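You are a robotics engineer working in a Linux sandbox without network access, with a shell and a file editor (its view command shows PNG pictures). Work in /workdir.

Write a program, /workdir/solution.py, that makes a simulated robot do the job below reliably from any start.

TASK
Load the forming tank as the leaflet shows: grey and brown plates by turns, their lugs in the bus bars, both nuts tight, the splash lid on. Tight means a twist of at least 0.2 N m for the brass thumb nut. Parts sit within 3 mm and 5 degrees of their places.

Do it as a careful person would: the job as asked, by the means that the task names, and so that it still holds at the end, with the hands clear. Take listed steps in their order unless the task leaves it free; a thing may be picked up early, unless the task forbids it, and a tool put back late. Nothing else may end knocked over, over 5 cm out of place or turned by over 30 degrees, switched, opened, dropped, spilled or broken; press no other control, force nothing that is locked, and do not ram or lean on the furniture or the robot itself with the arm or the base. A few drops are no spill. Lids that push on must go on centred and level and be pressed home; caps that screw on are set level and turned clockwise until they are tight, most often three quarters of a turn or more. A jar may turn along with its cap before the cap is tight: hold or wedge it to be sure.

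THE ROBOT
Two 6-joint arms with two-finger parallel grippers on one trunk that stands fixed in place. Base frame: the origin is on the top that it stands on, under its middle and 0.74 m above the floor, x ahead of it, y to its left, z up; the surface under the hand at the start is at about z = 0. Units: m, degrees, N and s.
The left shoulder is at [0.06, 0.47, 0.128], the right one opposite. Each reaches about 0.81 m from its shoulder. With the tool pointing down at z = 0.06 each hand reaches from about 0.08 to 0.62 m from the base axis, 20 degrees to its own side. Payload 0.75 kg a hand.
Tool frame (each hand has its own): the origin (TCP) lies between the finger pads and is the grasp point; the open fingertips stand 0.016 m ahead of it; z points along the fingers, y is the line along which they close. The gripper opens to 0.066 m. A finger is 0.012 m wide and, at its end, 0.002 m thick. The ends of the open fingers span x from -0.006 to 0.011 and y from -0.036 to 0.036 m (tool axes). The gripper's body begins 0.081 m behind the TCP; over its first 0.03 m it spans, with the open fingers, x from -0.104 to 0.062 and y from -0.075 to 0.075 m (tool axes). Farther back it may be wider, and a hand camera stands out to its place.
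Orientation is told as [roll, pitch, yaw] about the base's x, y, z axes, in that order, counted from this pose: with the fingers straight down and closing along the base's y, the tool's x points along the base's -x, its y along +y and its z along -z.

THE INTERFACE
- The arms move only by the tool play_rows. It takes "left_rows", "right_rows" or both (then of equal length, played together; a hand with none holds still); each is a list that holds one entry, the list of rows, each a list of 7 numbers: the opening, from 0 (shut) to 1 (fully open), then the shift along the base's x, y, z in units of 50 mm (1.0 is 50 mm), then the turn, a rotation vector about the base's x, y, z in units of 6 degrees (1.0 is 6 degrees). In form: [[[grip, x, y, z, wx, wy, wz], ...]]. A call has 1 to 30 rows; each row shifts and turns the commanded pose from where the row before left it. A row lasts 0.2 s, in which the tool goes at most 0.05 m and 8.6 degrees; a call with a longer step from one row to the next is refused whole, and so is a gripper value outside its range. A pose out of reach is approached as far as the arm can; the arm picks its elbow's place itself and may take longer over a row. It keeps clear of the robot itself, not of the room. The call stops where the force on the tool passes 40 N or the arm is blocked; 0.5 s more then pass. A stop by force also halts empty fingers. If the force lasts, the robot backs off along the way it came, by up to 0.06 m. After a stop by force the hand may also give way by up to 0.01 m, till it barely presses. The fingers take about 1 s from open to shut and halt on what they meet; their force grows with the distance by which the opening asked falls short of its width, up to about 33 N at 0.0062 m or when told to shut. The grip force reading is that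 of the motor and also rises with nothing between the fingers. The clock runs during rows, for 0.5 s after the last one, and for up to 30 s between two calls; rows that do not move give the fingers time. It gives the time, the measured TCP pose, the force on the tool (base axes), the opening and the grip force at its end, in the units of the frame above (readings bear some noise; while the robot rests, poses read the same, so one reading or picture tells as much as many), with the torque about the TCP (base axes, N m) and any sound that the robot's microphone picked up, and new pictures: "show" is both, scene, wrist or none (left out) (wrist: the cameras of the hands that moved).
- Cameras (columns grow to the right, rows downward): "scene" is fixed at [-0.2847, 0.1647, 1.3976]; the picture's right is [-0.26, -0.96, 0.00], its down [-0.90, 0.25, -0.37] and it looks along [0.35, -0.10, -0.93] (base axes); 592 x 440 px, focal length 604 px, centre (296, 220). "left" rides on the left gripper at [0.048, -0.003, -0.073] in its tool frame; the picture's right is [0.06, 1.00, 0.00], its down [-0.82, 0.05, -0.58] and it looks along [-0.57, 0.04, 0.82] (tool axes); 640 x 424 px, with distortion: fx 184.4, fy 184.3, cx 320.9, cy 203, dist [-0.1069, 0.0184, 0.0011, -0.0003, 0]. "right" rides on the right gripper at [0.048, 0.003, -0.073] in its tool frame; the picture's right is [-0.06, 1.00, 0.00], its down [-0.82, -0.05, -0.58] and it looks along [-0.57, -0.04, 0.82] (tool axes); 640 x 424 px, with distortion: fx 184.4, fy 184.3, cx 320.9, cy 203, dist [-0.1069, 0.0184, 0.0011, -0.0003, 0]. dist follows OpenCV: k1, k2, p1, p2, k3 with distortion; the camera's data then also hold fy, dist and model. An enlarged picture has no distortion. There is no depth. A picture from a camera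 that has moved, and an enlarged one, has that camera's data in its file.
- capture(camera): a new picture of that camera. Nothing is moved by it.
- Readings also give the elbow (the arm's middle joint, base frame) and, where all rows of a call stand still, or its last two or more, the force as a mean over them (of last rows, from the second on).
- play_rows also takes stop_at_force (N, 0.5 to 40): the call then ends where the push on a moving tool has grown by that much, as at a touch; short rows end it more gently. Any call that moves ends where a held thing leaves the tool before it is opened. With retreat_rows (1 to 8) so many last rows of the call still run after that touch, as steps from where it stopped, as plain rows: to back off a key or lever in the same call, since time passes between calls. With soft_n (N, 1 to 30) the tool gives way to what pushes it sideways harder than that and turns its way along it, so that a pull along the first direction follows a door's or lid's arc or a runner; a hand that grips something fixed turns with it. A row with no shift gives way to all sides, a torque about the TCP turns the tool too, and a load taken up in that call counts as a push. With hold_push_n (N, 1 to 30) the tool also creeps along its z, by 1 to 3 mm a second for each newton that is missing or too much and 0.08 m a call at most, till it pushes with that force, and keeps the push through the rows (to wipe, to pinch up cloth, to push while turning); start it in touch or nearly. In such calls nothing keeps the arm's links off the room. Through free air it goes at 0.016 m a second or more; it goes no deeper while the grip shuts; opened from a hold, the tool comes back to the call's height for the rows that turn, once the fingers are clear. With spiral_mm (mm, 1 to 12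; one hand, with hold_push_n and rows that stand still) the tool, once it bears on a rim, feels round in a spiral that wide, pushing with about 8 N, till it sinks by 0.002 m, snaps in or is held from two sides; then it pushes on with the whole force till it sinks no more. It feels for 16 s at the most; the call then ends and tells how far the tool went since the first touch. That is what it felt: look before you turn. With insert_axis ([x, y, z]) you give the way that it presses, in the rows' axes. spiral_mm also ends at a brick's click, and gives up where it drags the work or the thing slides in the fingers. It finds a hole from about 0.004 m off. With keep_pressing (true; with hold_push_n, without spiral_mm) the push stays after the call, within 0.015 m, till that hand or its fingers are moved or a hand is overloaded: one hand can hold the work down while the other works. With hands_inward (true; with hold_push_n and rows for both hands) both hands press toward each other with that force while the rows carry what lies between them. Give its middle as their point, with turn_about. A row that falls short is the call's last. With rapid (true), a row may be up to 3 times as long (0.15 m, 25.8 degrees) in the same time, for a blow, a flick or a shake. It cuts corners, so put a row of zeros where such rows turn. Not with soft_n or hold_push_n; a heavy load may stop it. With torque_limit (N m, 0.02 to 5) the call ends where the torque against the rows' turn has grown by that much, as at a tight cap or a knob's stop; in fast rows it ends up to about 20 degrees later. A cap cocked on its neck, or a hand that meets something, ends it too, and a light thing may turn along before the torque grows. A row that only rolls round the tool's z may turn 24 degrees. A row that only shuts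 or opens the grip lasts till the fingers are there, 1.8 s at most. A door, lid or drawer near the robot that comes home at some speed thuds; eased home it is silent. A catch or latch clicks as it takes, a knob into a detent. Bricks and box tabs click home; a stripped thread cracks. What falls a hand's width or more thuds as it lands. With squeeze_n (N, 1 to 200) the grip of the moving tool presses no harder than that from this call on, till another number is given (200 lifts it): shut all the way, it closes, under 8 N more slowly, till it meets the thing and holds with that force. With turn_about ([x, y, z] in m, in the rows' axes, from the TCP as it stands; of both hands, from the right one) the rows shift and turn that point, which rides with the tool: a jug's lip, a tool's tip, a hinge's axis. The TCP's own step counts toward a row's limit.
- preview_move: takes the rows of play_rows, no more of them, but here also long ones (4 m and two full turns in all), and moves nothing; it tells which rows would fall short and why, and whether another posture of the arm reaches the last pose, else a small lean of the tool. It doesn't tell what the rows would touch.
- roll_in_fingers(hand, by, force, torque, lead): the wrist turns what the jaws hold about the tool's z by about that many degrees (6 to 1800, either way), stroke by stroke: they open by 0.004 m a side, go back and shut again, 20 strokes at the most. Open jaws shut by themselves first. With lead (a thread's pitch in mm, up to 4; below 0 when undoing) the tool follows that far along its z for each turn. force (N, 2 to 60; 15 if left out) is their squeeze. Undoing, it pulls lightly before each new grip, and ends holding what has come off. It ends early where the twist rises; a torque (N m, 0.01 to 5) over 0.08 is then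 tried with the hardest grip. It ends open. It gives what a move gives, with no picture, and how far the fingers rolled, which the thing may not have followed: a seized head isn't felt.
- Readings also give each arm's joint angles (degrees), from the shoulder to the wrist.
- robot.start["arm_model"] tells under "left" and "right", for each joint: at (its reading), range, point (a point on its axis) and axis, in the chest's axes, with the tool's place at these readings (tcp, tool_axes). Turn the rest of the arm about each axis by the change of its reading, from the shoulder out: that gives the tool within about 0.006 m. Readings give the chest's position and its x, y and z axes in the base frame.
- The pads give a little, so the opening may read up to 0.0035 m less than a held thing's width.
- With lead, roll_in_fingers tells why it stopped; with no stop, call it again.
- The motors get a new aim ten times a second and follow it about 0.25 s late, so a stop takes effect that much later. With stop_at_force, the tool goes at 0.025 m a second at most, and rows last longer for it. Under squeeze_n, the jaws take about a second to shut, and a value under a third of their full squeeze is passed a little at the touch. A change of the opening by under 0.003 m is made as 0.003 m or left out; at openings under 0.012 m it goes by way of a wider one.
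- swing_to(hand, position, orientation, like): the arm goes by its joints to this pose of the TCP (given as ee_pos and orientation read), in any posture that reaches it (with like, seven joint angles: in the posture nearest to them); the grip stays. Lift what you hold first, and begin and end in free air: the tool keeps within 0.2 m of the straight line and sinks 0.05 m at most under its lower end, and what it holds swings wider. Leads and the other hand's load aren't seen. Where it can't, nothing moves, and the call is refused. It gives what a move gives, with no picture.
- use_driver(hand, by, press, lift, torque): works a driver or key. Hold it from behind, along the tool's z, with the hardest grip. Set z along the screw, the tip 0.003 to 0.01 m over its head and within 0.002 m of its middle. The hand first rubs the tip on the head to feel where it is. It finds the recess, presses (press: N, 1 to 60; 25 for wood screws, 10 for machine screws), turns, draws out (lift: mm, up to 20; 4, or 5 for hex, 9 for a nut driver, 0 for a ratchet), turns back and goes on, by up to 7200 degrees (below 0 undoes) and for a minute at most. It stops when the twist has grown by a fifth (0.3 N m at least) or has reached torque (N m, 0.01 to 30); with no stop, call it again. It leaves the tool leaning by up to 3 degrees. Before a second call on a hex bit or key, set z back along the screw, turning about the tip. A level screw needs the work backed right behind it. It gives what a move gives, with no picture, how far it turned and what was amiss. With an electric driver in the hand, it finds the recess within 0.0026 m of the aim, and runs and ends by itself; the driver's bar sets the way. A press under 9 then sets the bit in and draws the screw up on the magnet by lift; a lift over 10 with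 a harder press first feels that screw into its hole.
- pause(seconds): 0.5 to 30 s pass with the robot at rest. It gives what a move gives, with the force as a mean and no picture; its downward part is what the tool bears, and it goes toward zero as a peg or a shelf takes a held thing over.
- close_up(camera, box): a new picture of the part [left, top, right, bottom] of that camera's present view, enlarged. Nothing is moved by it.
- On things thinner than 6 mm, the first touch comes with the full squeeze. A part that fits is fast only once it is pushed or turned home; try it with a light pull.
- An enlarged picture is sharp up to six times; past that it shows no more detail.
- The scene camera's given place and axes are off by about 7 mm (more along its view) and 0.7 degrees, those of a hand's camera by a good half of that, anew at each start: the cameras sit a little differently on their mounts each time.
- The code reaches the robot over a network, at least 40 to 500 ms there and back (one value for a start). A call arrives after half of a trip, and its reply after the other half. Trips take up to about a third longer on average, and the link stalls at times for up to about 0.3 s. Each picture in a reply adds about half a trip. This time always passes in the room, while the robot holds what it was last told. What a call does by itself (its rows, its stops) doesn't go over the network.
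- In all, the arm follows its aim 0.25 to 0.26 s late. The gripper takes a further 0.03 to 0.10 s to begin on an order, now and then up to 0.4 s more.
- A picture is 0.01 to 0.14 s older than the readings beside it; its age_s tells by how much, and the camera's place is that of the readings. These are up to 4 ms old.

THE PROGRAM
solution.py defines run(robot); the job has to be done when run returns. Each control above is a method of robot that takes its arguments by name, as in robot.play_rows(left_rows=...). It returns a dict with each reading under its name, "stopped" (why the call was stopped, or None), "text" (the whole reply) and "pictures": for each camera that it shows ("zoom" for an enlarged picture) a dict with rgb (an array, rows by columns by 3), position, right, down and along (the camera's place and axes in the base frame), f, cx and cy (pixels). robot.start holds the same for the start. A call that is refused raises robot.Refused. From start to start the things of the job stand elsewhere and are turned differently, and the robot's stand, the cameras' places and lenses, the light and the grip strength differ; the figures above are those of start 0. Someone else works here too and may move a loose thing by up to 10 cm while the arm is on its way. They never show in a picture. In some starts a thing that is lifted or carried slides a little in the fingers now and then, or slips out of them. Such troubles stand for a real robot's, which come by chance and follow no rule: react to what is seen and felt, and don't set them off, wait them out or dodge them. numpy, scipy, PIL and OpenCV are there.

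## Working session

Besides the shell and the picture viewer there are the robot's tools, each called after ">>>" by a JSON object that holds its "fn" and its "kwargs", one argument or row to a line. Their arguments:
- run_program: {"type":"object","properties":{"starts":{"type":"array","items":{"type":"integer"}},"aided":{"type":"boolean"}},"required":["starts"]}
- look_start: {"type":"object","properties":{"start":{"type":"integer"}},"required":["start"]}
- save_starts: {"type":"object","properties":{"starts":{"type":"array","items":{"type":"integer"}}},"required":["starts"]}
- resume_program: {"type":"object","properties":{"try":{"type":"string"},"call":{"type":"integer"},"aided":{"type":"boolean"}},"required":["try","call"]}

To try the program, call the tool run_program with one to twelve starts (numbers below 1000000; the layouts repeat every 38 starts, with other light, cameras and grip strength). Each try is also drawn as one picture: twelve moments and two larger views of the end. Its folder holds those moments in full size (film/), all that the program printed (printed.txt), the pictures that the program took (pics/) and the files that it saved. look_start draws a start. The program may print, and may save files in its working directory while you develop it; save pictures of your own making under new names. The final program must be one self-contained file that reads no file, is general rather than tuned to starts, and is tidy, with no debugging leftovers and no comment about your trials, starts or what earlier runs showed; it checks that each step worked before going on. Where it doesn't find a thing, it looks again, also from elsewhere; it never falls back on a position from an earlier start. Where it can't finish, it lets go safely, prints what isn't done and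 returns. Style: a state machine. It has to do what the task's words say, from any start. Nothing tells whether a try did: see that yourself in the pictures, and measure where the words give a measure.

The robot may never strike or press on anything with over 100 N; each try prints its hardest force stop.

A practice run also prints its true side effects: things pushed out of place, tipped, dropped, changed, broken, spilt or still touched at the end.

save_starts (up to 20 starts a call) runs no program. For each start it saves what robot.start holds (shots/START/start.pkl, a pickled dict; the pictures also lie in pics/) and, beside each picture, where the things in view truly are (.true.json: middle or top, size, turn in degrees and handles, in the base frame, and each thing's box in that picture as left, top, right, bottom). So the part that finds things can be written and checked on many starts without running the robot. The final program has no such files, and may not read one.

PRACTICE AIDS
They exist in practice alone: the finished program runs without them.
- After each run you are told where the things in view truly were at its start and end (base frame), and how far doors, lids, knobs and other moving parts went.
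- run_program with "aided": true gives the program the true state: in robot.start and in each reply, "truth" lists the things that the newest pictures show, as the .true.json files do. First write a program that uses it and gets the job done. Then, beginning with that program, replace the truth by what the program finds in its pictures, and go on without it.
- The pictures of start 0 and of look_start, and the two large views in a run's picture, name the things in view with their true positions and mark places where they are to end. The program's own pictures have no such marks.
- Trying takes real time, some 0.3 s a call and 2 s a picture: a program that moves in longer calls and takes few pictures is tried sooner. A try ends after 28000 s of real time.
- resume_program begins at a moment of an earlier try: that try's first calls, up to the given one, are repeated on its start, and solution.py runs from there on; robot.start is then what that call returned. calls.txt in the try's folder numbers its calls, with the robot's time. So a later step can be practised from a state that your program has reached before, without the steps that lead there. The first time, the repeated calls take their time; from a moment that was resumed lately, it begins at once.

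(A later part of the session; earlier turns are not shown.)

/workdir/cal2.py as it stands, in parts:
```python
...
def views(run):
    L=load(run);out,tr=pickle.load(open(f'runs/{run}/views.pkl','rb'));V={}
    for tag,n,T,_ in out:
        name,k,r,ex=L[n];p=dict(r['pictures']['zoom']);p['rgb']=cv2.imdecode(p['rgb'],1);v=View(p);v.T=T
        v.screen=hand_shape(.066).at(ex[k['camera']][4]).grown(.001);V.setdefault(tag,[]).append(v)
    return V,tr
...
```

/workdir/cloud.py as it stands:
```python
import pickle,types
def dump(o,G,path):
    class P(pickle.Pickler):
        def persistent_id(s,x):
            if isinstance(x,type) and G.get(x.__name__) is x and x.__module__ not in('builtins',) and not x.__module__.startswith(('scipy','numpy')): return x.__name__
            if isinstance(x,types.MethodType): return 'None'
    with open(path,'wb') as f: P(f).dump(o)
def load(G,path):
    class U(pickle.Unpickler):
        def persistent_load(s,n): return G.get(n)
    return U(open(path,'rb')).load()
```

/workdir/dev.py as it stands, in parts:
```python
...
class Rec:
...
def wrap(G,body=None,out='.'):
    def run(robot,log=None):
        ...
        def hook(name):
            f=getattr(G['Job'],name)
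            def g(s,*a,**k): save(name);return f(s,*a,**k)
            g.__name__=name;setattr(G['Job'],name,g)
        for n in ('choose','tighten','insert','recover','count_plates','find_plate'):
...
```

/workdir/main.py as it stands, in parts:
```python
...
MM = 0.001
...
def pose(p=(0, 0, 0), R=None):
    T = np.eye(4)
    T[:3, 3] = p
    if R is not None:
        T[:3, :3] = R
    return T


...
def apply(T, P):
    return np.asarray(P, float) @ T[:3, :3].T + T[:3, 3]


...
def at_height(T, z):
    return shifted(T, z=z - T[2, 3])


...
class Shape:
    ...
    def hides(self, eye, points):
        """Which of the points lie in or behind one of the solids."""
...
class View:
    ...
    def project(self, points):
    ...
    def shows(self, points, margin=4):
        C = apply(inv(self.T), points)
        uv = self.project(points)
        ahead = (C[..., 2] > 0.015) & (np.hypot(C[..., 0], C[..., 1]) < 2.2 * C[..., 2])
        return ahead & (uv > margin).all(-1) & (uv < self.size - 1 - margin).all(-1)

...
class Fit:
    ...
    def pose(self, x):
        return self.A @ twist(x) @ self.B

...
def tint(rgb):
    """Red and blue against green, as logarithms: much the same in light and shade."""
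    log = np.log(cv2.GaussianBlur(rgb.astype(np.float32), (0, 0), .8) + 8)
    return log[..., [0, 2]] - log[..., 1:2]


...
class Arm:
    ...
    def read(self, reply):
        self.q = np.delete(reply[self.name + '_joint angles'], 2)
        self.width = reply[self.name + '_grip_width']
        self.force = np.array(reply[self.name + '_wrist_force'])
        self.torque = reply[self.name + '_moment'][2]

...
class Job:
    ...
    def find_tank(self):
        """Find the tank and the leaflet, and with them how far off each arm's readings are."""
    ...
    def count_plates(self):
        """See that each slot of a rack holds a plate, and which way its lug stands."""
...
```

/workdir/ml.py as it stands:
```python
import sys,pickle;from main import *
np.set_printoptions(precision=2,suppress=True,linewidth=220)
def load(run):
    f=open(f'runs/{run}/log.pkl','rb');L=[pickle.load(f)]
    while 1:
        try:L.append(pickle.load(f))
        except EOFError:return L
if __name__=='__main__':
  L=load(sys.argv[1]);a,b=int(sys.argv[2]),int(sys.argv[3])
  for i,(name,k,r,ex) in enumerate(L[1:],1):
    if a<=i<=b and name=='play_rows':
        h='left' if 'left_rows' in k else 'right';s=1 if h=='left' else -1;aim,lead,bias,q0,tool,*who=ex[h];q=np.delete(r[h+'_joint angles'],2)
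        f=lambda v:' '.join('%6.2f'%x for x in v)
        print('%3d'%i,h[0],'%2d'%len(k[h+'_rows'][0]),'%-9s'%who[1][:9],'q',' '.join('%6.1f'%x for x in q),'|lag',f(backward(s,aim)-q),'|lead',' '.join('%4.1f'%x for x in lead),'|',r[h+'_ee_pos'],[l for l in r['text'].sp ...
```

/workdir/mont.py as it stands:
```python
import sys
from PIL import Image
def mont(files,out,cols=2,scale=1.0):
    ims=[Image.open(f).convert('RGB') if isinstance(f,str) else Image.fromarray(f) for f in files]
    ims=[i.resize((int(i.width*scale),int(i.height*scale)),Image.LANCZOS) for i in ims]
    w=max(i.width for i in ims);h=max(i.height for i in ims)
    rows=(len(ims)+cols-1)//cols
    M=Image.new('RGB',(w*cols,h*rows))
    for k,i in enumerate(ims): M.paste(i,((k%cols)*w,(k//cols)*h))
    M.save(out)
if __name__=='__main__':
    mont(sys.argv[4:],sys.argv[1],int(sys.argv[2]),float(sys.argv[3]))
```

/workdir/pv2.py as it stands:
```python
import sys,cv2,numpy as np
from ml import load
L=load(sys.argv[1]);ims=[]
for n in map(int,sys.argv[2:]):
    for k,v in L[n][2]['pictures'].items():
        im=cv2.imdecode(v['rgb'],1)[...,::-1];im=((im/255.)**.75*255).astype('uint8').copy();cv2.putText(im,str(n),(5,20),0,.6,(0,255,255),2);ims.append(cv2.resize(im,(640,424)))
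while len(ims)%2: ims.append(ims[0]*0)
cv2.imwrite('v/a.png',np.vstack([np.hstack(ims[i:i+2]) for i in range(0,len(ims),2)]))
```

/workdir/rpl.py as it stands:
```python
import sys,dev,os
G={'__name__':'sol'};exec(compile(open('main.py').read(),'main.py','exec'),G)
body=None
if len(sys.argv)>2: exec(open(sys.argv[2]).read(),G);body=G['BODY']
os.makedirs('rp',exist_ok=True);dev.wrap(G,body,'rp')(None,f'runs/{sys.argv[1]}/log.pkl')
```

>>> {"fn": "run_program", "kwargs": {
  "starts": [0,2,10,1],
  "aided": true
}}

```text
start 0: the program ran to its end; ended at 416 s after 221 calls; force stops 0; side effects: none; picture: runs/021_start0/film.png
truly, at the start (base frame, m): small negative plate middle [0.305, 0.356, 0.058], turned -90.0 degrees; small negative plate middle [0.305, 0.325, 0.058], turned 90.0 degrees; small negative plate middle [0.305, 0.288, 0.058], turned -90.0 degrees; small negative plate middle [0.305, 0.254, 0.058], turned 90.0 degrees; small negative plate middle [0.305, 0.223, 0.058], turned -90.0 degrees; small positive plate middle [0.305, -0.171, 0.058], turned -90.0 degrees; small positive plate middle [0.305, -0.202, 0.058], turned 90.0 degrees; small positive plate middle [0.305, -0.239, 0.058], turned -90.0 degrees; small positive plate middle [0.305, -0.273, 0.058], turned 90.0 degrees; red bus bar middle [0.141, -0.272, 0.008], turned 86.0 degrees; blue bus bar middle [0.059, 0.242, 0.008], turned 88.0 degrees; splash lid middle [0.175, 0.064, 0.02], turned -103.0 degrees; brass thumb nut middle [0.322, -0.344, 0.008], turned 21.0 degrees; brass thumb nut middle [0.381, -0.378, 0.008], turned 169.0 degrees; tank leaflet middle [0.504, 0.09, 0.133], turned -100.0 degrees
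truly, at the end (base frame, m): small negative plate middle [0.311, 0.029, 0.06], turned -90.0 degrees; small negative plate middle [0.306, 0.323, 0.058], turned 90.0 degrees; small negative plate middle [0.311, -0.034, 0.06], turned -90.0 degrees; small negative plate middle [0.317, 0.256, 0.07], turned 90.0 degrees; small negative plate middle [0.311, -0.003, 0.06], turned -90.0 degrees; small positive plate middle [0.305, -0.171, 0.058], turned -90.0 degrees; small positive plate middle [0.305, -0.202, 0.058], turned 90.0 degrees; small positive plate middle [0.305, -0.239, 0.058], turned -90.0 degrees; small positive plate middle [0.305, -0.273, 0.058], turned 90.0 degrees; red bus bar middle [0.141, -0.272, 0.008], turned 86.0 degrees; blue bus bar middle [0.059, 0.242, 0.008], turned 88.0 degrees; splash lid middle [0.175, 0.064, 0.02], turned -103.0 degrees; brass thumb nut middle [0.322, -0.344, 0.008], turned 21.0 degrees; brass thumb nut middle [0.381, -0.378, 0.008], turned 169.0 degrees; tank leaflet middle [0.504, 0.09, 0.133], turned -100.0 degrees
[24 62s] The drop [ 0.07 -2.53] [ -6. 259.  38.]
[25 64s] Trouble: the grey plate was dropped
[65 134s] The drop [-1.65 -0.7 ] [ -8. 195.  38.]
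[66 136s] Trouble: the grey plate was dropped
[112 202s] The drop [-0.2  -0.24] [ -6. 329.  38.]
[113 203s] Trouble: the grey plate was dropped
[152 266s] The drop [0.41 1.05] [ -6. 228.  40.]
[153 268s] Trouble: the grey plate was dropped
[170 305s] The drop [ 1.22 -1.69] [ -4. 294.  46.]
[171 306s] Trouble: the grey plate was dropped
[181 318s] Trouble: the grey plate is not found
[189 338s] Trouble: the grey plate is not found
[197 358s] Trouble: the grey plate is not found
[205 377s] Trouble: the grey plate is not found
[213 396s] Trouble: the grey plate is not found
[221 416s] Trouble: the grey plate is not found
[221 416s] Not done: grey plate in slot 3, grey plate in slot 1, brown plate in slot 2, brown plate in slot 4, brown plate in slot 6, brown plate in slot 8
real 643 s, in calls 417 s, cpu 193 s, calls 221, cal [308.81  29.06   0.55  -1.12  -0.28   0.77   1.81   0.66  -2.14   2.61   0.52  -0.73  -5.47  -0.2    2.7 ]

start 2: the program ran to its end; ended at 311 s after 188 calls; force stops 0; side effects: none; picture: runs/021_start2/film.png
truly, at the start (base frame, m): small negative plate middle [0.255, 0.306, 0.058], turned -90.0 degrees; small negative plate middle [0.255, 0.275, 0.058], turned 90.0 degrees; small negative plate middle [0.255, 0.238, 0.058], turned -90.0 degrees; small negative plate middle [0.255, 0.204, 0.058], turned 90.0 degrees; small negative plate middle [0.255, 0.173, 0.058], turned -90.0 degrees; small positive plate middle [0.255, -0.221, 0.058], turned -90.0 degrees; small positive plate middle [0.255, -0.252, 0.058], turned 90.0 degrees; small positive plate middle [0.255, -0.289, 0.058], turned -90.0 degrees; small positive plate middle [0.255, -0.323, 0.058], turned 90.0 degrees; red bus bar middle [0.152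, -0.306, 0.008], turned -105.0 degrees; blue bus bar middle [0.082, 0.225, 0.008], turned 32.0 degrees; splash lid middle [0.135, 0.041, 0.02], turned -88.0 degrees; brass thumb nut middle [0.354, -0.4, 0.008], turned 47.0 degrees; brass thumb nut middle [0.291, -0.388, 0.008], turned 4.0 degrees; tank leaflet middle [0.474, -0.081, 0.133], turned -86.0 degrees
truly, at the end (base frame, m): small negative plate middle [0.255, 0.306, 0.058], turned -90.0 degrees; small negative plate middle [0.255, 0.275, 0.058], turned 90.0 degrees; small negative plate middle [0.261, -0.052, 0.06], turned -90.0 degrees; small negative plate middle [0.255, 0.204, 0.058], turned 90.0 degrees; small negative plate middle [0.261, -0.084, 0.06], turned -90.0 degrees; small positive plate middle [0.255, -0.221, 0.058], turned -90.0 degrees; small positive plate middle [0.255, -0.252, 0.058], turned 90.0 degrees; small positive plate middle [0.255, -0.289, 0.058], turned -90.0 degrees; small positive plate middle [0.255, -0.323, 0.058], turned 90.0 degrees; red bus bar middle [0.152, -0.306, 0.008], turned -105.0 degrees; blue bus bar middle [0.082, 0.225, 0.008], turned 32.0 degrees; splash lid middle [0.135, 0.041, 0.02], turned -88.0 degrees; brass thumb nut middle [0.354, -0.4, 0.008], turned 47.0 degrees; brass thumb nut middle [0.291, -0.388, 0.008], turned 4.0 degrees; tank leaflet middle [0.474, -0.081, 0.133], turned -86.0 degrees
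[25 65s] The drop [-1.32 -1.09] [ -5. 192.  49.]
[26 66s] Trouble: the grey plate was dropped
[88 172s] The drop [ 0.32 -0.37] [ -6. 261.  39.]
[89 174s] Trouble: the grey plate was dropped
[129 236s] The drop [1.01 1.29] [ -5. 328.  43.]
[130 238s] Trouble: the grey plate was dropped
[140 250s] Trouble: the grey plate is not found
[148 260s] Trouble: the grey plate is not found
[156 271s] Trouble: the grey plate is not found
[164 281s] Trouble: the grey plate is not found
[172 291s] Trouble: the grey plate is not found
[180 301s] Trouble: the grey plate is not found
[188 311s] Trouble: the grey plate is not found
[188 311s] Not done: grey plate in slot 5, grey plate in slot 3, grey plate in slot 1, brown plate in slot 2, brown plate in slot 4, brown plate in slot 6, brown plate in slot 8
real 492 s, in calls 333 s, cpu 127 s, calls 188, cal [258.75 -17.99  -0.12   0.65   0.03   0.07  -0.66   0.17   1.88  -1.26  -0.05   0.13   2.74   0.56   4.59]

start 10: the program ran to its end; ended at 158 s after 91 calls; force stops 0; side effects: none; picture: runs/021_start10/film.png
truly, at the start (base frame, m): small negative plate middle [0.205, 0.357, 0.058], turned -90.0 degrees; small negative plate middle [0.205, 0.325, 0.058], turned 90.0 degrees; small negative plate middle [0.205, 0.289, 0.058], turned -90.0 degrees; small negative plate middle [0.205, 0.255, 0.058], turned 90.0 degrees; small negative plate middle [0.205, 0.223, 0.058], turned -90.0 degrees; small positive plate middle [0.205, -0.17, 0.058], turned -90.0 degrees; small positive plate middle [0.205, -0.202, 0.058], turned 90.0 degrees; small positive plate middle [0.205, -0.238, 0.058], turned -90.0 degrees; small positive plate middle [0.205, -0.272, 0.058], turned 90.0 degrees; red bus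 bar middle [0.05, -0.216, 0.008], turned -58.0 degrees; blue bus bar middle [0.007, 0.254, 0.008], turned -47.0 degrees; splash lid middle [0.108, -0.011, 0.02], turned -81.0 degrees; brass thumb nut middle [0.257, -0.344, 0.008], turned -59.0 degrees; brass thumb nut middle [0.307, -0.339, 0.008], turned 19.0 degrees; tank leaflet middle [0.421, -0.047, 0.133], turned -104.0 degrees
truly, at the end (base frame, m): small negative plate middle [0.216, 0.426, 0.005], turned 90.0 degrees; small negative plate middle [0.205, 0.325, 0.058], turned 90.0 degrees; small negative plate middle [0.205, 0.289, 0.058], turned -90.0 degrees; small negative plate middle [0.205, 0.255, 0.058], turned 90.0 degrees; small negative plate middle [0.204, 0.223, 0.058], turned -90.0 degrees; small positive plate middle [0.205, -0.17, 0.058], turned -90.0 degrees; small positive plate middle [0.205, -0.202, 0.058], turned 90.0 degrees; small positive plate middle [0.205, -0.238, 0.058], turned -90.0 degrees; small positive plate middle [0.205, -0.272, 0.058], turned 90.0 degrees; red bus bar middle [0.05, -0.216, 0.008], turned -58.0 degrees; blue bus bar middle [0.007, 0.254, 0.008], turned -47.0 degrees; splash lid middle [0.108, -0.011, 0.02], turned -81.0 degrees; brass thumb nut middle [0.257, -0.344, 0.008], turned -59.0 degrees; brass thumb nut middle [0.307, -0.339, 0.008], turned 19.0 degrees; tank leaflet middle [0.421, -0.047, 0.133], turned -104.0 degrees
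[23 54s] The drop [-0.69 -3.06] [ -7. 190.  45.]
[24 56s] Trouble: the grey plate was dropped
[40 88s] The drop [ 1.56 -1.22] [ -3. 326.  42.]
[41 89s] Trouble: the grey plate was dropped
[51 102s] Trouble: the grey plate is not found
[59 113s] Trouble: the grey plate is not found
[67 124s] Trouble: the grey plate is not found
[75 135s] Trouble: the grey plate is not found
[83 147s] Trouble: the grey plate is not found
[91 158s] Trouble: the grey plate is not found
[91 158s] Not done: grey plate in slot 9, grey plate in slot 7, grey plate in slot 5, grey plate in slot 3, grey plate in slot 1, brown plate in slot 2, brown plate in slot 4, brown plate in slot 6, brown plate in slot 8
real 261 s, in calls 163 s, cpu 76 s, calls 91, cal [209.54  29.86   0.13  -0.13  -0.62   0.76   0.19  -0.46  -0.7   -1.29  -0.34  -0.2    2.6    0.39   0.61]

start 1: the program ran to its end; ended at 757 s after 325 calls; force stops 0; side effects: none; picture: runs/021_start1/film.png
truly, at the start (base frame, m): small negative plate middle [0.305, 0.256, 0.058], turned -90.0 degrees; small negative plate middle [0.305, 0.225, 0.058], turned 90.0 degrees; small negative plate middle [0.305, 0.188, 0.058], turned -90.0 degrees; small negative plate middle [0.305, 0.154, 0.058], turned 90.0 degrees; small negative plate middle [0.305, 0.123, 0.058], turned -90.0 degrees; small positive plate middle [0.305, -0.271, 0.058], turned -90.0 degrees; small positive plate middle [0.305, -0.302, 0.058], turned 90.0 degrees; small positive plate middle [0.305, -0.339, 0.058], turned -90.0 degrees; small positive plate middle [0.305, -0.373, 0.058], turned 90.0 degrees; red bus bar middle [0.172, -0.337, 0.008], turned 76.0 degrees; blue bus bar middle [0.162, 0.272, 0.008], turned -116.0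 degrees; splash lid middle [0.195, -0.103, 0.02], turned 86.0 degrees; brass thumb nut middle [0.252, -0.458, 0.008], turned -166.0 degrees; brass thumb nut middle [0.401, -0.429, 0.008], turned -104.0 degrees
truly, at the end (base frame, m): small negative plate middle [0.311, -0.039, 0.06], turned -90.0 degrees; small negative plate middle [0.309, -0.07, 0.06], turned -90.0 degrees; small negative plate middle [0.309, -0.102, 0.06], turned -90.0 degrees; small negative plate middle [0.311, -0.134, 0.06], turned -90.0 degrees; small negative plate middle [0.305, 0.079, 0.059], turned -90.0 degrees; small positive plate middle [0.305, -0.271, 0.058], turned -90.0 degrees; small positive plate middle [0.305, -0.302, 0.058], turned 90.0 degrees; small positive plate middle [0.305, -0.339, 0.058], turned -90.0 degrees; small positive plate middle [0.305, -0.373, 0.058], turned 90.0 degrees; red bus bar middle [0.172, -0.337, 0.008], turned 76.0 degrees; blue bus bar middle [0.162, 0.272, 0.008], turned -116.0 degrees; splash lid middle [0.195, -0.103, 0.02], turned 86.0 degrees; brass thumb nut middle [0.252, -0.458, 0.008], turned -166.0 degrees; brass thumb nut middle [0.401, -0.429, 0.008], turned -104.0 degrees; tank leaflet middle [0.56, -0.044, 0.133], turned -79.0 degrees
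[26 70s] The drop [-0.43  1.81] [ -8. 195.  38.]
[27 71s] Trouble: the grey plate was dropped
[44 124s] The drop [0.38 0.62] [ -5. 228.  38.]
[45 126s] Trouble: the grey plate was dropped
[110 279s] The drop [-1.1  -1.35] [ -7. 259.  45.]
[111 280s] Trouble: the grey plate was dropped
[172 425s] The drop [ 1.12 -0.08] [ -5. 296.  41.]
[173 426s] Trouble: the grey plate was dropped
[233 552s] The drop [-0.77 -1.63] [ -6. 326.  38.]
[234 553s] Trouble: the grey plate was dropped
[268 613s] Trouble: no grip leads to the grey plate in slot 1
[277 631s] Trouble: no grip leads to the grey plate in slot 1
[285 649s] Trouble: no grip leads to the grey plate in slot 1
[293 669s] Trouble: no grip leads to the grey plate in slot 1
[301 692s] Trouble: no grip leads to the grey plate in slot 1
[309 715s] Trouble: no grip leads to the grey plate in slot 1
[317 734s] Trouble: no grip leads to the grey plate in slot 1
[325 757s] Trouble: no grip leads to the grey plate in slot 1
[325 757s] Not done: grey plate in slot 1, brown plate in slot 2, brown plate in slot 4, brown plate in slot 6, brown plate in slot 8
real 1167 s, in calls 732 s, cpu 400 s, calls 325, cal [305.79 -69.92  -0.57   1.52  -0.16  -0.09  -2.95  -0.18  -2.23  -0.27   0.46  -0.56  -0.6    3.08   0.11]
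```

```bash
cd /workdir && for s in 0 2 10 1; do echo "== $s"; grep -E "count|landing|truth|Trouble|MOVE" runs/021_start$s/log.txt | awk '/landing/{n++; if(n>2)next} !/landing/{n=0} {print}' | cut -c1-170 | head -42; done
```

```text
== 0
[11 25s] count 0.84 0.4
[11 25s] count 0.78 0.39
[11 25s] count 0.77 0.39
[11 25s] count 0.65 0.55
[11 25s] count 0.61 0.59
[17 36s] count 0.76 0.36
[17 36s] count 0.79 0.25
[17 36s] count 0.83 0.2
[17 36s] count 0.8 0.23
[17 36s] MOVE left grey plate -> grey plate in slot 9 28.9 [  0. -28.   0.] 0 10
[25 64s] Trouble: the grey plate was dropped
[35 76s]   landing 0.8 0.37 [ -3. 260.  13.] [ 0. -9. -0.]
[35 76s]   landing 0.79 0.37 [ -3. 260.  13.] [ 0. -9. -0.]
[35 76s]   truth [(array([ -7., 261.,  64.]), -90.0, 10)] est [-11. 261.  64.]
[35 76s] MOVE left grey plate -> grey plate in slot 9 21.6 [  0. -28.   0.] 0 14
[59 123s] MOVE left grey plate -> grey plate in slot 7 5.3 [  0. -10.   0.] 0 14
[66 136s] Trouble: the grey plate was dropped
[76 148s]   landing 0.79 0.3 [ -6. 192.   6.] [0. 0. 2.]
[76 148s]   landing 0.78 0.31 [ -6. 192.   6.] [0. 0. 2.]
[76 148s]   truth [(array([ -2., 191.,  58.]), -90.0, 3)] est [ -6. 190.  58.]
[76 148s] MOVE left grey plate -> grey plate in slot 7 4.6 [  0. -10.   0.] 0 14
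[105 189s] MOVE left grey plate -> grey plate in slot 5 0.0 [0. 0. 0.] 0 14
[113 203s] Trouble: the grey plate was dropped
[123 216s]   landing 0.75 0.3 [-14. 328.  20.] [-1. 24. -2.]
[123 216s]   landing 0.75 0.3 [-14. 328.  20.] [-1. 24. -2.]
[123 216s]   truth [(array([ 11., 329.,  68.]), -90.0, 24)] est [  7. 329.  68.]
[123 216s] MOVE left grey plate -> grey plate in slot 5 0.1 [0. 0. 0.] 0 14
[146 252s] MOVE left grey plate -> grey plate in slot 3 1.5 [0. 0. 0.] 0 14
[153 268s] Trouble: the grey plate was dropped
[163 280s]   landing 0.67 0.17 [-10. 226.  20.] [-1. 19. -2.]
[163 280s]   landing 0.67 0.17 [-10. 226.  20.] [-1. 19. -2.]
[163 280s]   truth [(array([ 10., 226.,  70.]), 90.0, 19)] est [  7. 227.  69.]
[163 280s] MOVE left grey plate -> grey plate in slot 3 1.8 [0. 0. 0.] 0 14
[171 306s] Trouble: the grey plate was dropped
[181 318s]   landing 0.53 0.28 [ -4. 330.  32.] [ 0.  0. 40.]
[181 318s]   landing 0.52 0.28 [ -4. 329.  32.] [ 0. -0. 40.]
[181 318s]   truth [(array([ -1., 294.,  58.]), 90.0, 0), (array([ 10., 227.,  70.]), 90.0, 19)] est None
[181 318s] Trouble: the grey plate is not found
[189 338s]   landing 0.66 0.38 [ -4. 293.   6.] [0. 0. 1.]
[189 338s]   landing 0.65 0.38 [ -4. 294.   6.] [0. 0. 1.]
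[189 338s]   truth [(array([ -0., 294.,  58.]), 90.0, 0), (array([ 10., 227.,  70.]), 90.0, 19)] est None
[189 338s] Trouble: the grey plate is not found
== 2
[11 26s] count 0.67 0.46
[11 26s] count 0.66 0.41
[11 26s] count 0.71 0.4
[11 26s] count 0.54 0.54
[11 26s] count 0.58 0.6
[17 37s] count 0.73 0.35
[17 37s] count 0.82 0.23
[17 37s] count 0.83 0.16
[17 37s] count 0.8 0.16
[17 37s] MOVE left grey plate -> grey plate in slot 3 0.0 [0. 0. 0.] 0 14
[26 66s] Trouble: the grey plate was dropped
[36 78s]   landing 0.78 0.33 [ -6. 193.   6.] [-0.  0. -3.]
[36 78s]   landing 0.78 0.32 [ -6. 193.   6.] [-0. -0. -3.]
[36 78s]   truth [(array([ -7., 194.,  58.]), -90.0, 2)] est [ -6. 195.  58.]
[36 78s] MOVE left grey plate -> grey plate in slot 3 0.0 [0. 0. 0.] 0 14
[58 122s] MOVE right grey plate -> grey plate in slot 9 7.7 [0. 0. 0.] 0 10
[81 154s] MOVE left grey plate -> grey plate in slot 7 12.3 [  0. -28.   0.] 0 10
[89 174s] Trouble: the grey plate was dropped
[99 186s]   landing 0.78 0.28 [ -8. 260.  18.] [ 0. 13.  2.]
[99 186s]   landing 0.78 0.28 [ -8. 260.  18.] [ 0. 13.  2.]
[99 186s]   truth [(array([  4., 257.,  69.]), -91.0, 13)] est [  4. 259.  68.]
[99 186s] MOVE left grey plate -> grey plate in slot 7 10.5 [  0. -28.   0.] 0 14
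[122 224s] MOVE left grey plate -> grey plate in slot 5 3.5 [  0. -10.   0.] 0 14
[130 238s] Trouble: the grey plate was dropped
[140 250s]   landing 0.63 0.44 [ -5. 328.   6.] [-0.  0.  3.]
[140 250s]   landing 0.61 0.44 [ -6. 328.   6.] [-0.  1.  3.]
[140 250s]   truth [(array([ -5., 325.,  58.]), -90.0, 2)] est None
[140 250s] Trouble: the grey plate is not found
[148 260s]   landing 0.67 0.42 [ -5. 328.   7.] [-0.  0.  3.]
[148 260s]   landing 0.67 0.42 [ -5. 328.   7.] [-0.  0.  3.]
[148 260s]   truth [(array([ -4., 325.,  58.]), -90.0, 2)] est None
[148 260s] Trouble: the grey plate is not found
[156 271s]   landing 0.67 0.44 [ -5. 328.   7.] [-0.  0.  3.]
[156 271s]   landing 0.64 0.44 [ -5. 328.   7.] [-0.  0.  3.]
[156 271s]   truth [(array([ -4., 325.,  58.]), -90.0, 2)] est None
[156 271s] Trouble: the grey plate is not found
[164 281s]   landing 0.63 0.41 [ -4. 327.   7.] [-0. -0.  2.]
[164 281s]   landing 0.65 0.43 [ -6. 328.   7.] [-0.  1.  3.]
[164 281s]   truth [(array([ -4., 324.,  58.]), -90.0, 2)] est None
[164 281s] Trouble: the grey plate is not found
[172 291s]   landing 0.65 0.44 [ -5. 328.   7.] [-0.  0.  3.]
[172 291s]   landing 0.48 0.29 [ -5. 330.  34.] [-0.  1. 42.]
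== 10
[11 25s] count 0.57 0.44
[11 25s] count 0.68 0.4
[11 25s] count 0.66 0.4
[11 25s] count 0.58 0.55
[11 25s] count 0.58 0.37
[17 37s] count 0.74 0.42
[17 37s] count 0.79 0.33
[17 37s] count 0.84 0.29
[17 37s] count 0.85 0.32
[17 37s] MOVE left grey plate -> grey plate in slot 9 6.1 [0. 0. 0.] 0 14
[24 56s] Trouble: the grey plate was dropped
[34 68s]   landing 0.71 0.34 [ -7. 192.   5.] [-0.  0. -1.]
[34 68s]   landing 0.71 0.34 [ -6. 192.   5.] [-0.  0. -1.]
[34 68s]   truth [(array([ -8., 192.,  58.]), -90.0, 0)] est [ -6. 193.  57.]
[34 68s] MOVE left grey plate -> grey plate in slot 9 10.2 [  0. -10.   0.] 0 14
[41 89s] Trouble: the grey plate was dropped
[51 102s]   landing 0.53 0.26 [ -6. 327.  31.] [ 0.  1. 40.]
[51 102s]   landing 0.53 0.26 [ -5. 327.  32.] [ 0.  1. 40.]
[51 102s]   truth [(array([  5., 396.,   5.]), 90.0, 94)] est None
[51 102s] Trouble: the grey plate is not found
[59 113s]   landing 0.47 0.26 [ -5. 326.  32.] [ 0.  0. 33.]
[59 113s]   landing 0.44 0.28 [ -4. 328.  33.] [-3.  3. 42.]
[59 113s]   truth [(array([  6., 396.,   5.]), 90.0, 94)] est None
[59 113s] Trouble: the grey plate is not found
[67 124s]   landing 0.49 0.27 [ -5. 326.  32.] [-1.  2. 40.]
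[67 124s]   landing 0.49 0.27 [ -6. 326.  32.] [-1.  2. 40.]
[67 124s]   truth [(array([  6., 396.,   5.]), 90.0, 94)] est None
[67 124s] Trouble: the grey plate is not found
[75 135s]   landing 0.47 0.28 [ -6. 330.  34.] [ 0.  0. 35.]
[75 135s]   landing 0.42 0.26 [ -4. 327.  33.] [-3.  1. 41.]
[75 135s]   truth [(array([  7., 396.,   5.]), 90.0, 94)] est None
[75 135s] Trouble: the grey plate is not found
[83 147s]   landing 0.53 0.27 [ -6. 327.  35.] [ 0.  0. 42.]
[83 147s]   landing 0.49 0.27 [ -6. 327.  34.] [-0.  0. 42.]
[83 147s]   truth [(array([  7., 396.,   5.]), 90.0, 94)] est None
[83 147s] Trouble: the grey plate is not found
[91 158s]   landing 0.49 0.28 [ -6. 330.  33.] [ 0.  0. 35.]
[91 158s]   landing 0.42 0.27 [ -4. 328.  33.] [-3.  2. 41.]
[91 158s]   truth [(array([  7., 396.,   5.]), 90.0, 94)] est None
[91 158s] Trouble: the grey plate is not found
== 1
[12 27s] count 0.54 0.44
[12 27s] count 0.69 0.37
[12 27s] count 0.69 0.34
[12 27s] count 0.65 0.44
[12 27s] count 0.57 0.36
[19 39s] count 0.75 0.34
[19 39s] count 0.82 0.22
[19 39s] count 0.83 0.16
[19 39s] count 0.83 0.16
[19 39s] MOVE left grey plate -> grey plate in slot 3 17.1 [  0. -28.   0.] 0 10
[27 71s] Trouble: the grey plate was dropped
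[37 84s]   landing 0.63 0.07 [ -5. 180.  25.] [-0.  1. 51.]
[37 84s]   landing 0.46 0.11 [ -1. 199.  35.] [ 2.  0. 28.]
[37 84s]   truth [(array([ -3., 152.,  59.]), -90.0, 60)] est [ -5. 140.  58.]
[37 84s] MOVE left grey plate -> grey plate in slot 3 13.8 [  0. -28.   0.] 0 10
[45 126s] Trouble: the grey plate was dropped
[55 138s]   landing 0.8 0.27 [ -4. 226.   5.] [ 0. -0. -1.]
[55 138s]   landing 0.79 0.27 [ -5. 227.   5.] [ 0. -0. -1.]
[55 138s]   truth [(array([ -7., 229.,  58.]), 90.0, 0), (array([ -6., 152.,  59.]), -90.0, 59)] est [ -4. 227.  57.]
[55 138s] MOVE left grey plate -> grey plate in slot 3 18.5 [  0. -28.   0.] 0 10
[80 205s] MOVE right grey plate -> grey plate in slot 9 4.0 [0. 0. 0.] 0 10
[103 244s] MOVE left grey plate -> grey plate in slot 3 9.9 [  0. -28.   0.] 0 14
[111 280s] Trouble: the grey plate was dropped
[121 294s]   landing 0.78 0.25 [ -6. 260.   5.] [ 0.  0. -3.]
[121 294s]   landing 0.75 0.25 [ -6. 260.   5.] [-0.  0. -3.]
[121 294s]   truth [(array([ -5., 263.,  58.]), -90.0, 3), (array([ -4., 150.,  59.]), -90.0, 59)] est [ -6. 264.  57.]
[121 294s] MOVE left grey plate -> grey plate in slot 3 18.6 [  0. -28.   0.] 0 10
[145 356s] MOVE right grey plate -> grey plate in slot 7 0.0 [0. 0. 0.] 0 10
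[165 391s] MOVE left grey plate -> grey plate in slot 3 29.2 [  0. -28.   0.] 0 10
[173 426s] Trouble: the grey plate was dropped
[183 438s]   landing 0.74 0.31 [ -9. 294.  14.] [ 0. 10.  0.]
[183 438s]   landing 0.74 0.31 [ -9. 294.  14.] [ 0. 10.  0.]
[183 438s]   truth [(array([  2., 295.,  65.]), 90.0, 10), (array([ -3., 150.,  59.]), -90.0, 59)] est [  0. 294.  65.]
[183 438s] MOVE left grey plate -> grey plate in slot 3 12.3 [  0. -28.   0.] 0 10
[206 496s] MOVE right grey plate -> grey plate in slot 5 0.0 [0. 0. 0.] 0 10
[226 531s] MOVE left grey plate -> grey plate in slot 3 9.9 [  0. -28.   0.] 0 14
[234 553s] Trouble: the grey plate was dropped
[244 566s]   landing 0.74 0.38 [ -6. 328.   5.] [-0. -0. -3.]
[244 566s]   landing 0.74 0.38 [ -7. 328.   5.] [-0.  0. -3.]
[244 566s]   truth [(array([ -5., 330.,  58.]), -90.0, 4), (array([ -2., 149.,  59.]), -90.0, 59)] est [ -6. 331.  57.]
[244 566s] MOVE left grey plate -> grey plate in slot 3 9.5 [  0. -28.   0.] 0 14
[268 613s] Trouble: no grip leads to the grey plate in slot 1
```

```bash
cd /workdir && ls runs/021_start2/fits | tail -32 | head -8 | tr '\n' ' '; python3 pv2.py 021_start2 134 136 138 140; cp v/a.png v/b.png;  python3 pv2.py 021_start10 45 47 49 51; cp v/a.png v/c.png; python3 pv2.py 021_start1 31 33 35 37; python3 mont.py v/d.png 1 .8 v/c.png v/a.png
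```

```text
0116.jpg 0121.jpg 0122.jpg 0124.jpg 0134.jpg 0136.jpg 0138.jpg 0140.jpg 
```

View /workdir/v/b.png

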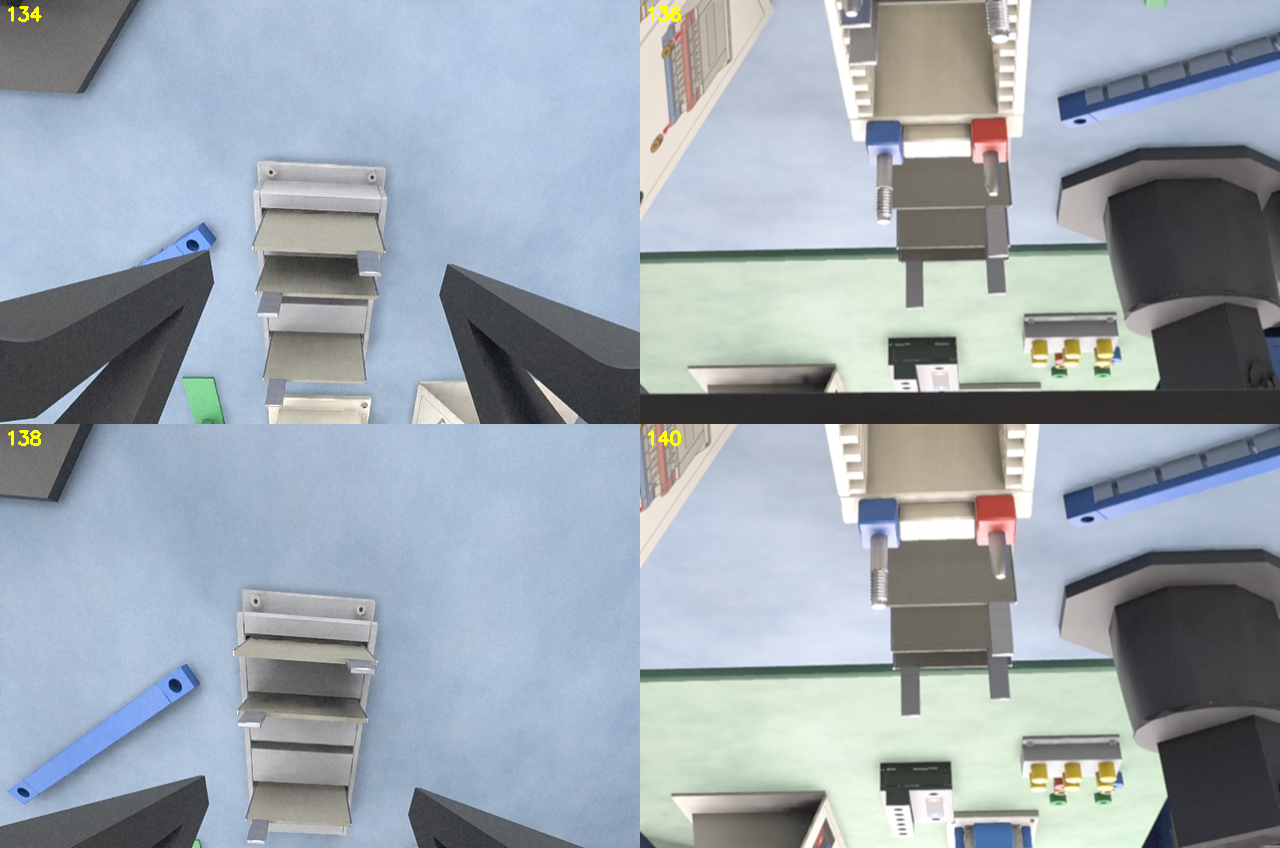

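View /workdir/v/d.png

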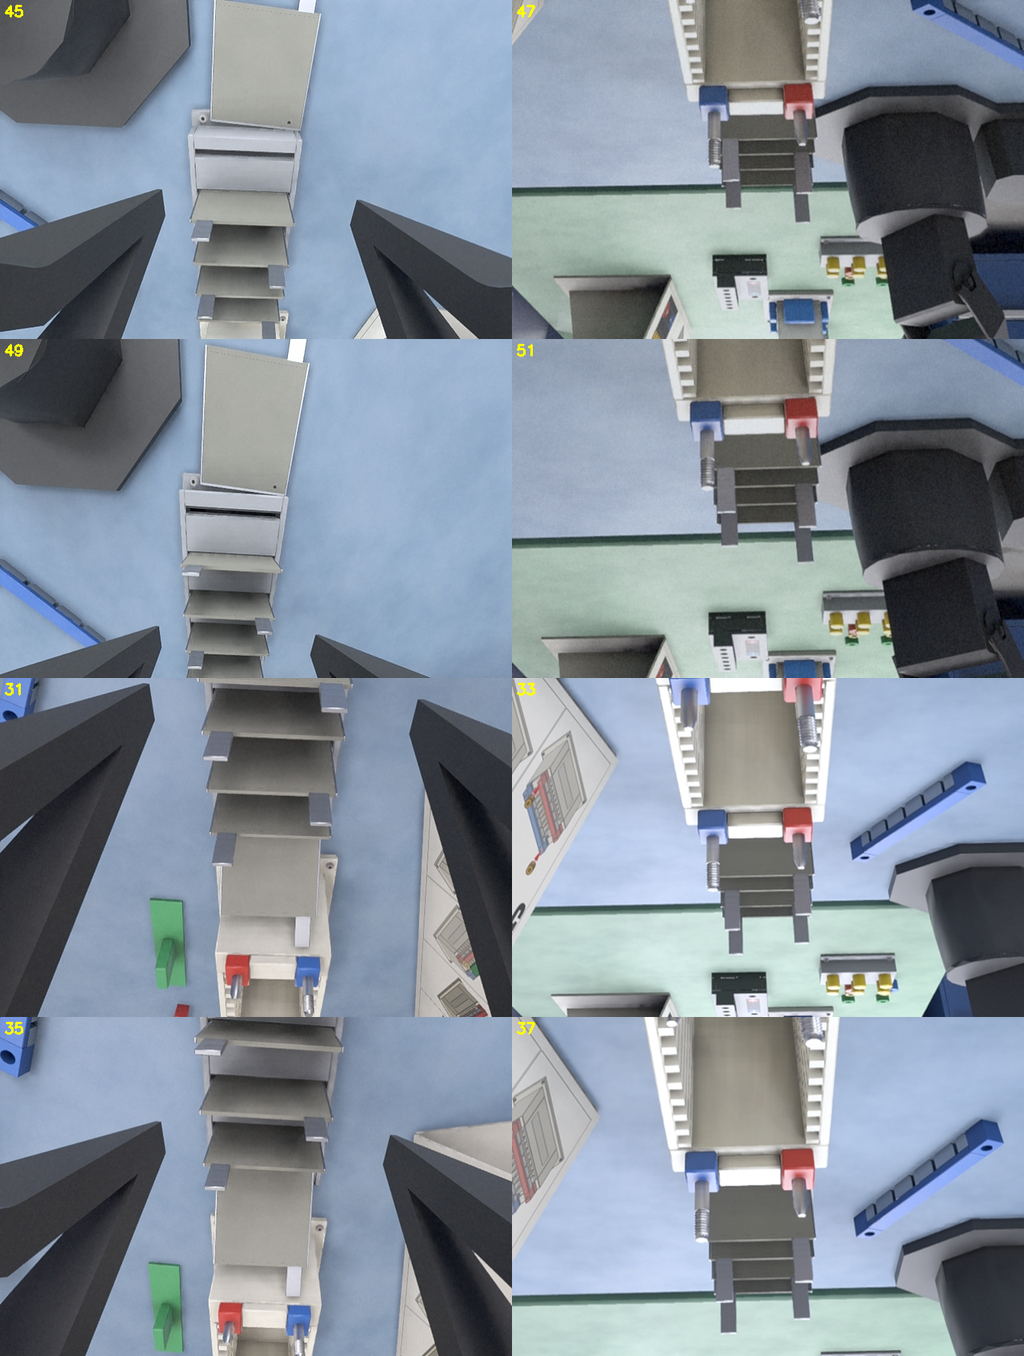

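```bash
cd /workdir && cat > b8.py <<'E'
def BODY(job):
    cp=Job.count_plates;cl=G['clutter'] if 0 else None
    out=[]
    def clutter2(views,T):
        arm=job.arms[T[1,3]<0]
        def tints(P):
            r=[]
            for v in views[:1]:
                Q=P[v.shows(P)];Q=Q[~v.screen.hides(v.T[:3,3],Q)];u,w=v.project(Q).round().astype(int).T
                r.append(np.c_[(tint(v.rgb)-arm.table)[w,u],v.rgb[w,u,1]])
            return np.vstack(r)
        f=tints(apply(T,np.mgrid[-30:31:6,0:1,10:71:4].reshape(3,-1).T*MM))
        rk=tints(apply(at_height(pose(T[:3,3]),.0345),np.mgrid[-30:31:6,10:22:3,0:1].reshape(3,-1).T*MM*(1,arm.side,1)))
        if len(f): out.append((arm.name[0],np.median(f,0),f.std(0),np.median(rk,0) if len(rk) else None,arm.table))
        return 0
    globals()['clutter']=clutter2
    job.find_tank();job.count_plates();job.count_plates()
    import builtins
    for i in (0,3,4,5,8): builtins.print(*out[i])
E
for r in 021_start0 021_start2 021_start10 021_start1 020_start9 020_start18 020_start24 020_start5; do (mkdir -p /tmp/w$r && cd /tmp/w$r && ln -sf /workdir/{runs,main.py,dev.py,cloud.py} . && python3 - <<E > out.txt 2>&1
import sys,dev,os
G={'__name__':'sol'};exec(open('main.py').read(),G);exec(open('/workdir/b8.py').read().replace("cl=G['clutter'] if 0 else None",""),G)
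os.makedirs('rp',exist_ok=True);dev.wrap(G,G['BODY'],'rp')(None,'runs/$r/log.pkl')
E
) & done; wait; for d in /tmp/w02*; do echo $d; grep -v real $d/out.txt | cut -c1-150; done; nproc
```

```text
/tmp/w020_start18
/tmp/w020_start24
/tmp/w020_start5
Traceback (most recent call last):
  File "/tmp/w020_start5/dev.py", line 77, in run
    (body or G['Job'].run)(job)
    ~~~~~~~~~~~~~~~~~~~~~~^^^^^
  File "<string>", line 17, in BODY
  File "/tmp/w020_start5/dev.py", line 72, in g
    def g(s,*a,**k): save(name);return f(s,*a,**k)
                                       ~^^^^^^^^^^
  File "<string>", line 1149, in count_plates
  File "<string>", line 5, in clutter2
TypeError: list indices must be integers or slices, not numpy.bool
/tmp/w020_start9
Traceback (most recent call last):
  File "/tmp/w020_start9/dev.py", line 77, in run
    (body or G['Job'].run)(job)
    ~~~~~~~~~~~~~~~~~~~~~~^^^^^
  File "<string>", line 17, in BODY
  File "/tmp/w020_start9/dev.py", line 72, in g
    def g(s,*a,**k): save(name);return f(s,*a,**k)
                                       ~^^^^^^^^^^
  File "<string>", line 1149, in count_plates
  File "<string>", line 5, in clutter2
TypeError: list indices must be integers or slices, not numpy.bool
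/tmp/w021_start0
Traceback (most recent call last):
  File "/tmp/w021_start0/dev.py", line 77, in run
    (body or G['Job'].run)(job)
    ~~~~~~~~~~~~~~~~~~~~~~^^^^^
  File "<string>", line 17, in BODY
  File "/tmp/w021_start0/dev.py", line 72, in g
    def g(s,*a,**k): save(name);return f(s,*a,**k)
                                       ~^^^^^^^^^^
  File "<string>", line 1149, in count_plates
  File "<string>", line 5, in clutter2
TypeError: list indices must be integers or slices, not numpy.bool
/tmp/w021_start1
Traceback (most recent call last):
  File "/tmp/w021_start1/dev.py", line 77, in run
    (body or G['Job'].run)(job)
    ~~~~~~~~~~~~~~~~~~~~~~^^^^^
  File "<string>", line 17, in BODY
  File "/tmp/w021_start1/dev.py", line 72, in g
    def g(s,*a,**k): save(name);return f(s,*a,**k)
                                       ~^^^^^^^^^^
  File "<string>", line 1149, in count_plates
  File "<string>", line 5, in clutter2
TypeError: list indices must be integers or slices, not numpy.bool
/tmp/w021_start10
/tmp/w021_start2
Traceback (most recent call last):
  File "/tmp/w021_start2/dev.py", line 77, in run
    (body or G['Job'].run)(job)
    ~~~~~~~~~~~~~~~~~~~~~~^^^^^
  File "<string>", line 17, in BODY
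  File "/tmp/w021_start2/dev.py", line 72, in g
    def g(s,*a,**k): save(name);return f(s,*a,**k)
                                       ~^^^^^^^^^^
  File "<string>", line 1149, in count_plates
  File "<string>", line 5, in clutter2
TypeError: list indices must be integers or slices, not numpy.bool
2bash:  6601 Killed                     python3 - <<E > out.txt 2>&1
import sys,dev,os
G={'__name__':'sol'};exec(open('main.py').read(),G);exec(open('/workdir/b8.py').read().replace("cl=G['clutter'] if 0 else None",""),G)
os.makedirs('rp',exist_ok=True);dev.wrap(G,G['BODY'],'rp')(None,'runs/$r/log.pkl')
E

bash:  6598 Killed                     python3 - <<E > out.txt 2>&1
import sys,dev,os
G={'__name__':'sol'};exec(open('main.py').read(),G);exec(open('/workdir/b8.py').read().replace("cl=G['clutter'] if 0 else None",""),G)
os.makedirs('rp',exist_ok=True);dev.wrap(G,G['BODY'],'rp')(None,'runs/$r/log.pkl')
E

bash:  6599 Killed                     python3 - <<E > out.txt 2>&1
import sys,dev,os
G={'__name__':'sol'};exec(open('main.py').read(),G);exec(open('/workdir/b8.py').read().replace("cl=G['clutter'] if 0 else None",""),G)
os.makedirs('rp',exist_ok=True);dev.wrap(G,G['BODY'],'rp')(None,'runs/$r/log.pkl')
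E
```

```bash
cd /workdir && free -m | head -2; sed -i 's/job.arms\[T\[1,3\]<0\]/job.arms[bool(T[1,3]<0)]/; s/;cl=G.*//' b8.py && cat > rpm.sh <<'E'
#!/bin/bash
# rpm.sh body.py run... : replay several runs, two at a time, output under /tmp/w/RUN
b=$1;shift
printf '%s\n' "$@" | xargs -P2 -I{} bash -c "mkdir -p /tmp/w/{} && cd /tmp/w/{} && ln -sf /workdir/{runs,main.py,dev.py,cloud.py,rpl.py} . && PYTHONPATH=/workdir python3 /workdir/rpl.py {} $([ $b != - ] && echo /workdir/$b) > out.txt 2>&1"
for r in "$@"; do echo "== $r"; grep -v '^real' /tmp/w/$r/out.txt | cut -c1-190; done
E
chmod +x rpm.sh; ./rpm.sh b8.py 021_start0 021_start2 021_start10 021_start1 020_start9 020_start18 020_start24 020_start5
```

```text
               total        used        free      shared  buff/cache   available
Mem:            3984         369        3594          13         247        3615
== 021_start0
Traceback (most recent call last):
  File "/workdir/rpl.py", line 1, in <module>
    import sys,dev,os
  File "/workdir/dev.py", line 2, in <module>
    import pickle,os,sys,time,traceback,numpy as np,cv2,builtins
ModuleNotFoundError: No module named 'cv2'
== 021_start2
Traceback (most recent call last):
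  File "/workdir/rpl.py", line 1, in <module>
    import sys,dev,os
  File "/workdir/dev.py", line 2, in <module>
    import pickle,os,sys,time,traceback,numpy as np,cv2,builtins
ModuleNotFoundError: No module named 'cv2'
== 021_start10
Traceback (most recent call last):
  File "/workdir/rpl.py", line 1, in <module>
    import sys,dev,os
  File "/workdir/dev.py", line 2, in <module>
    import pickle,os,sys,time,traceback,numpy as np,cv2,builtins
ModuleNotFoundError: No module named 'cv2'
== 021_start1
Traceback (most recent call last):
  File "/workdir/rpl.py", line 1, in <module>
    import sys,dev,os
  File "/workdir/dev.py", line 2, in <module>
    import pickle,os,sys,time,traceback,numpy as np,cv2,builtins
ModuleNotFoundError: No module named 'cv2'
== 020_start9
Traceback (most recent call last):
  File "/workdir/rpl.py", line 1, in <module>
    import sys,dev,os
  File "/workdir/dev.py", line 2, in <module>
    import pickle,os,sys,time,traceback,numpy as np,cv2,builtins
ModuleNotFoundError: No module named 'cv2'
== 020_start18
Traceback (most recent call last):
  File "/workdir/rpl.py", line 1, in <module>
    import sys,dev,os
  File "/workdir/dev.py", line 2, in <module>
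    import pickle,os,sys,time,traceback,numpy as np,cv2,builtins
ModuleNotFoundError: No module named 'cv2'
== 020_start24
Traceback (most recent call last):
  File "/workdir/rpl.py", line 1, in <module>
    import sys,dev,os
  File "/workdir/dev.py", line 2, in <module>
    import pickle,os,sys,time,traceback,numpy as np,cv2,builtins
ModuleNotFoundError: No module named 'cv2'
== 020_start5
Traceback (most recent call last):
  File "/workdir/rpl.py", line 1, in <module>
    import sys,dev,os
  File "/workdir/dev.py", line 2, in <module>
    import pickle,os,sys,time,traceback,numpy as np,cv2,builtins
ModuleNotFoundError: No module named 'cv2'
```

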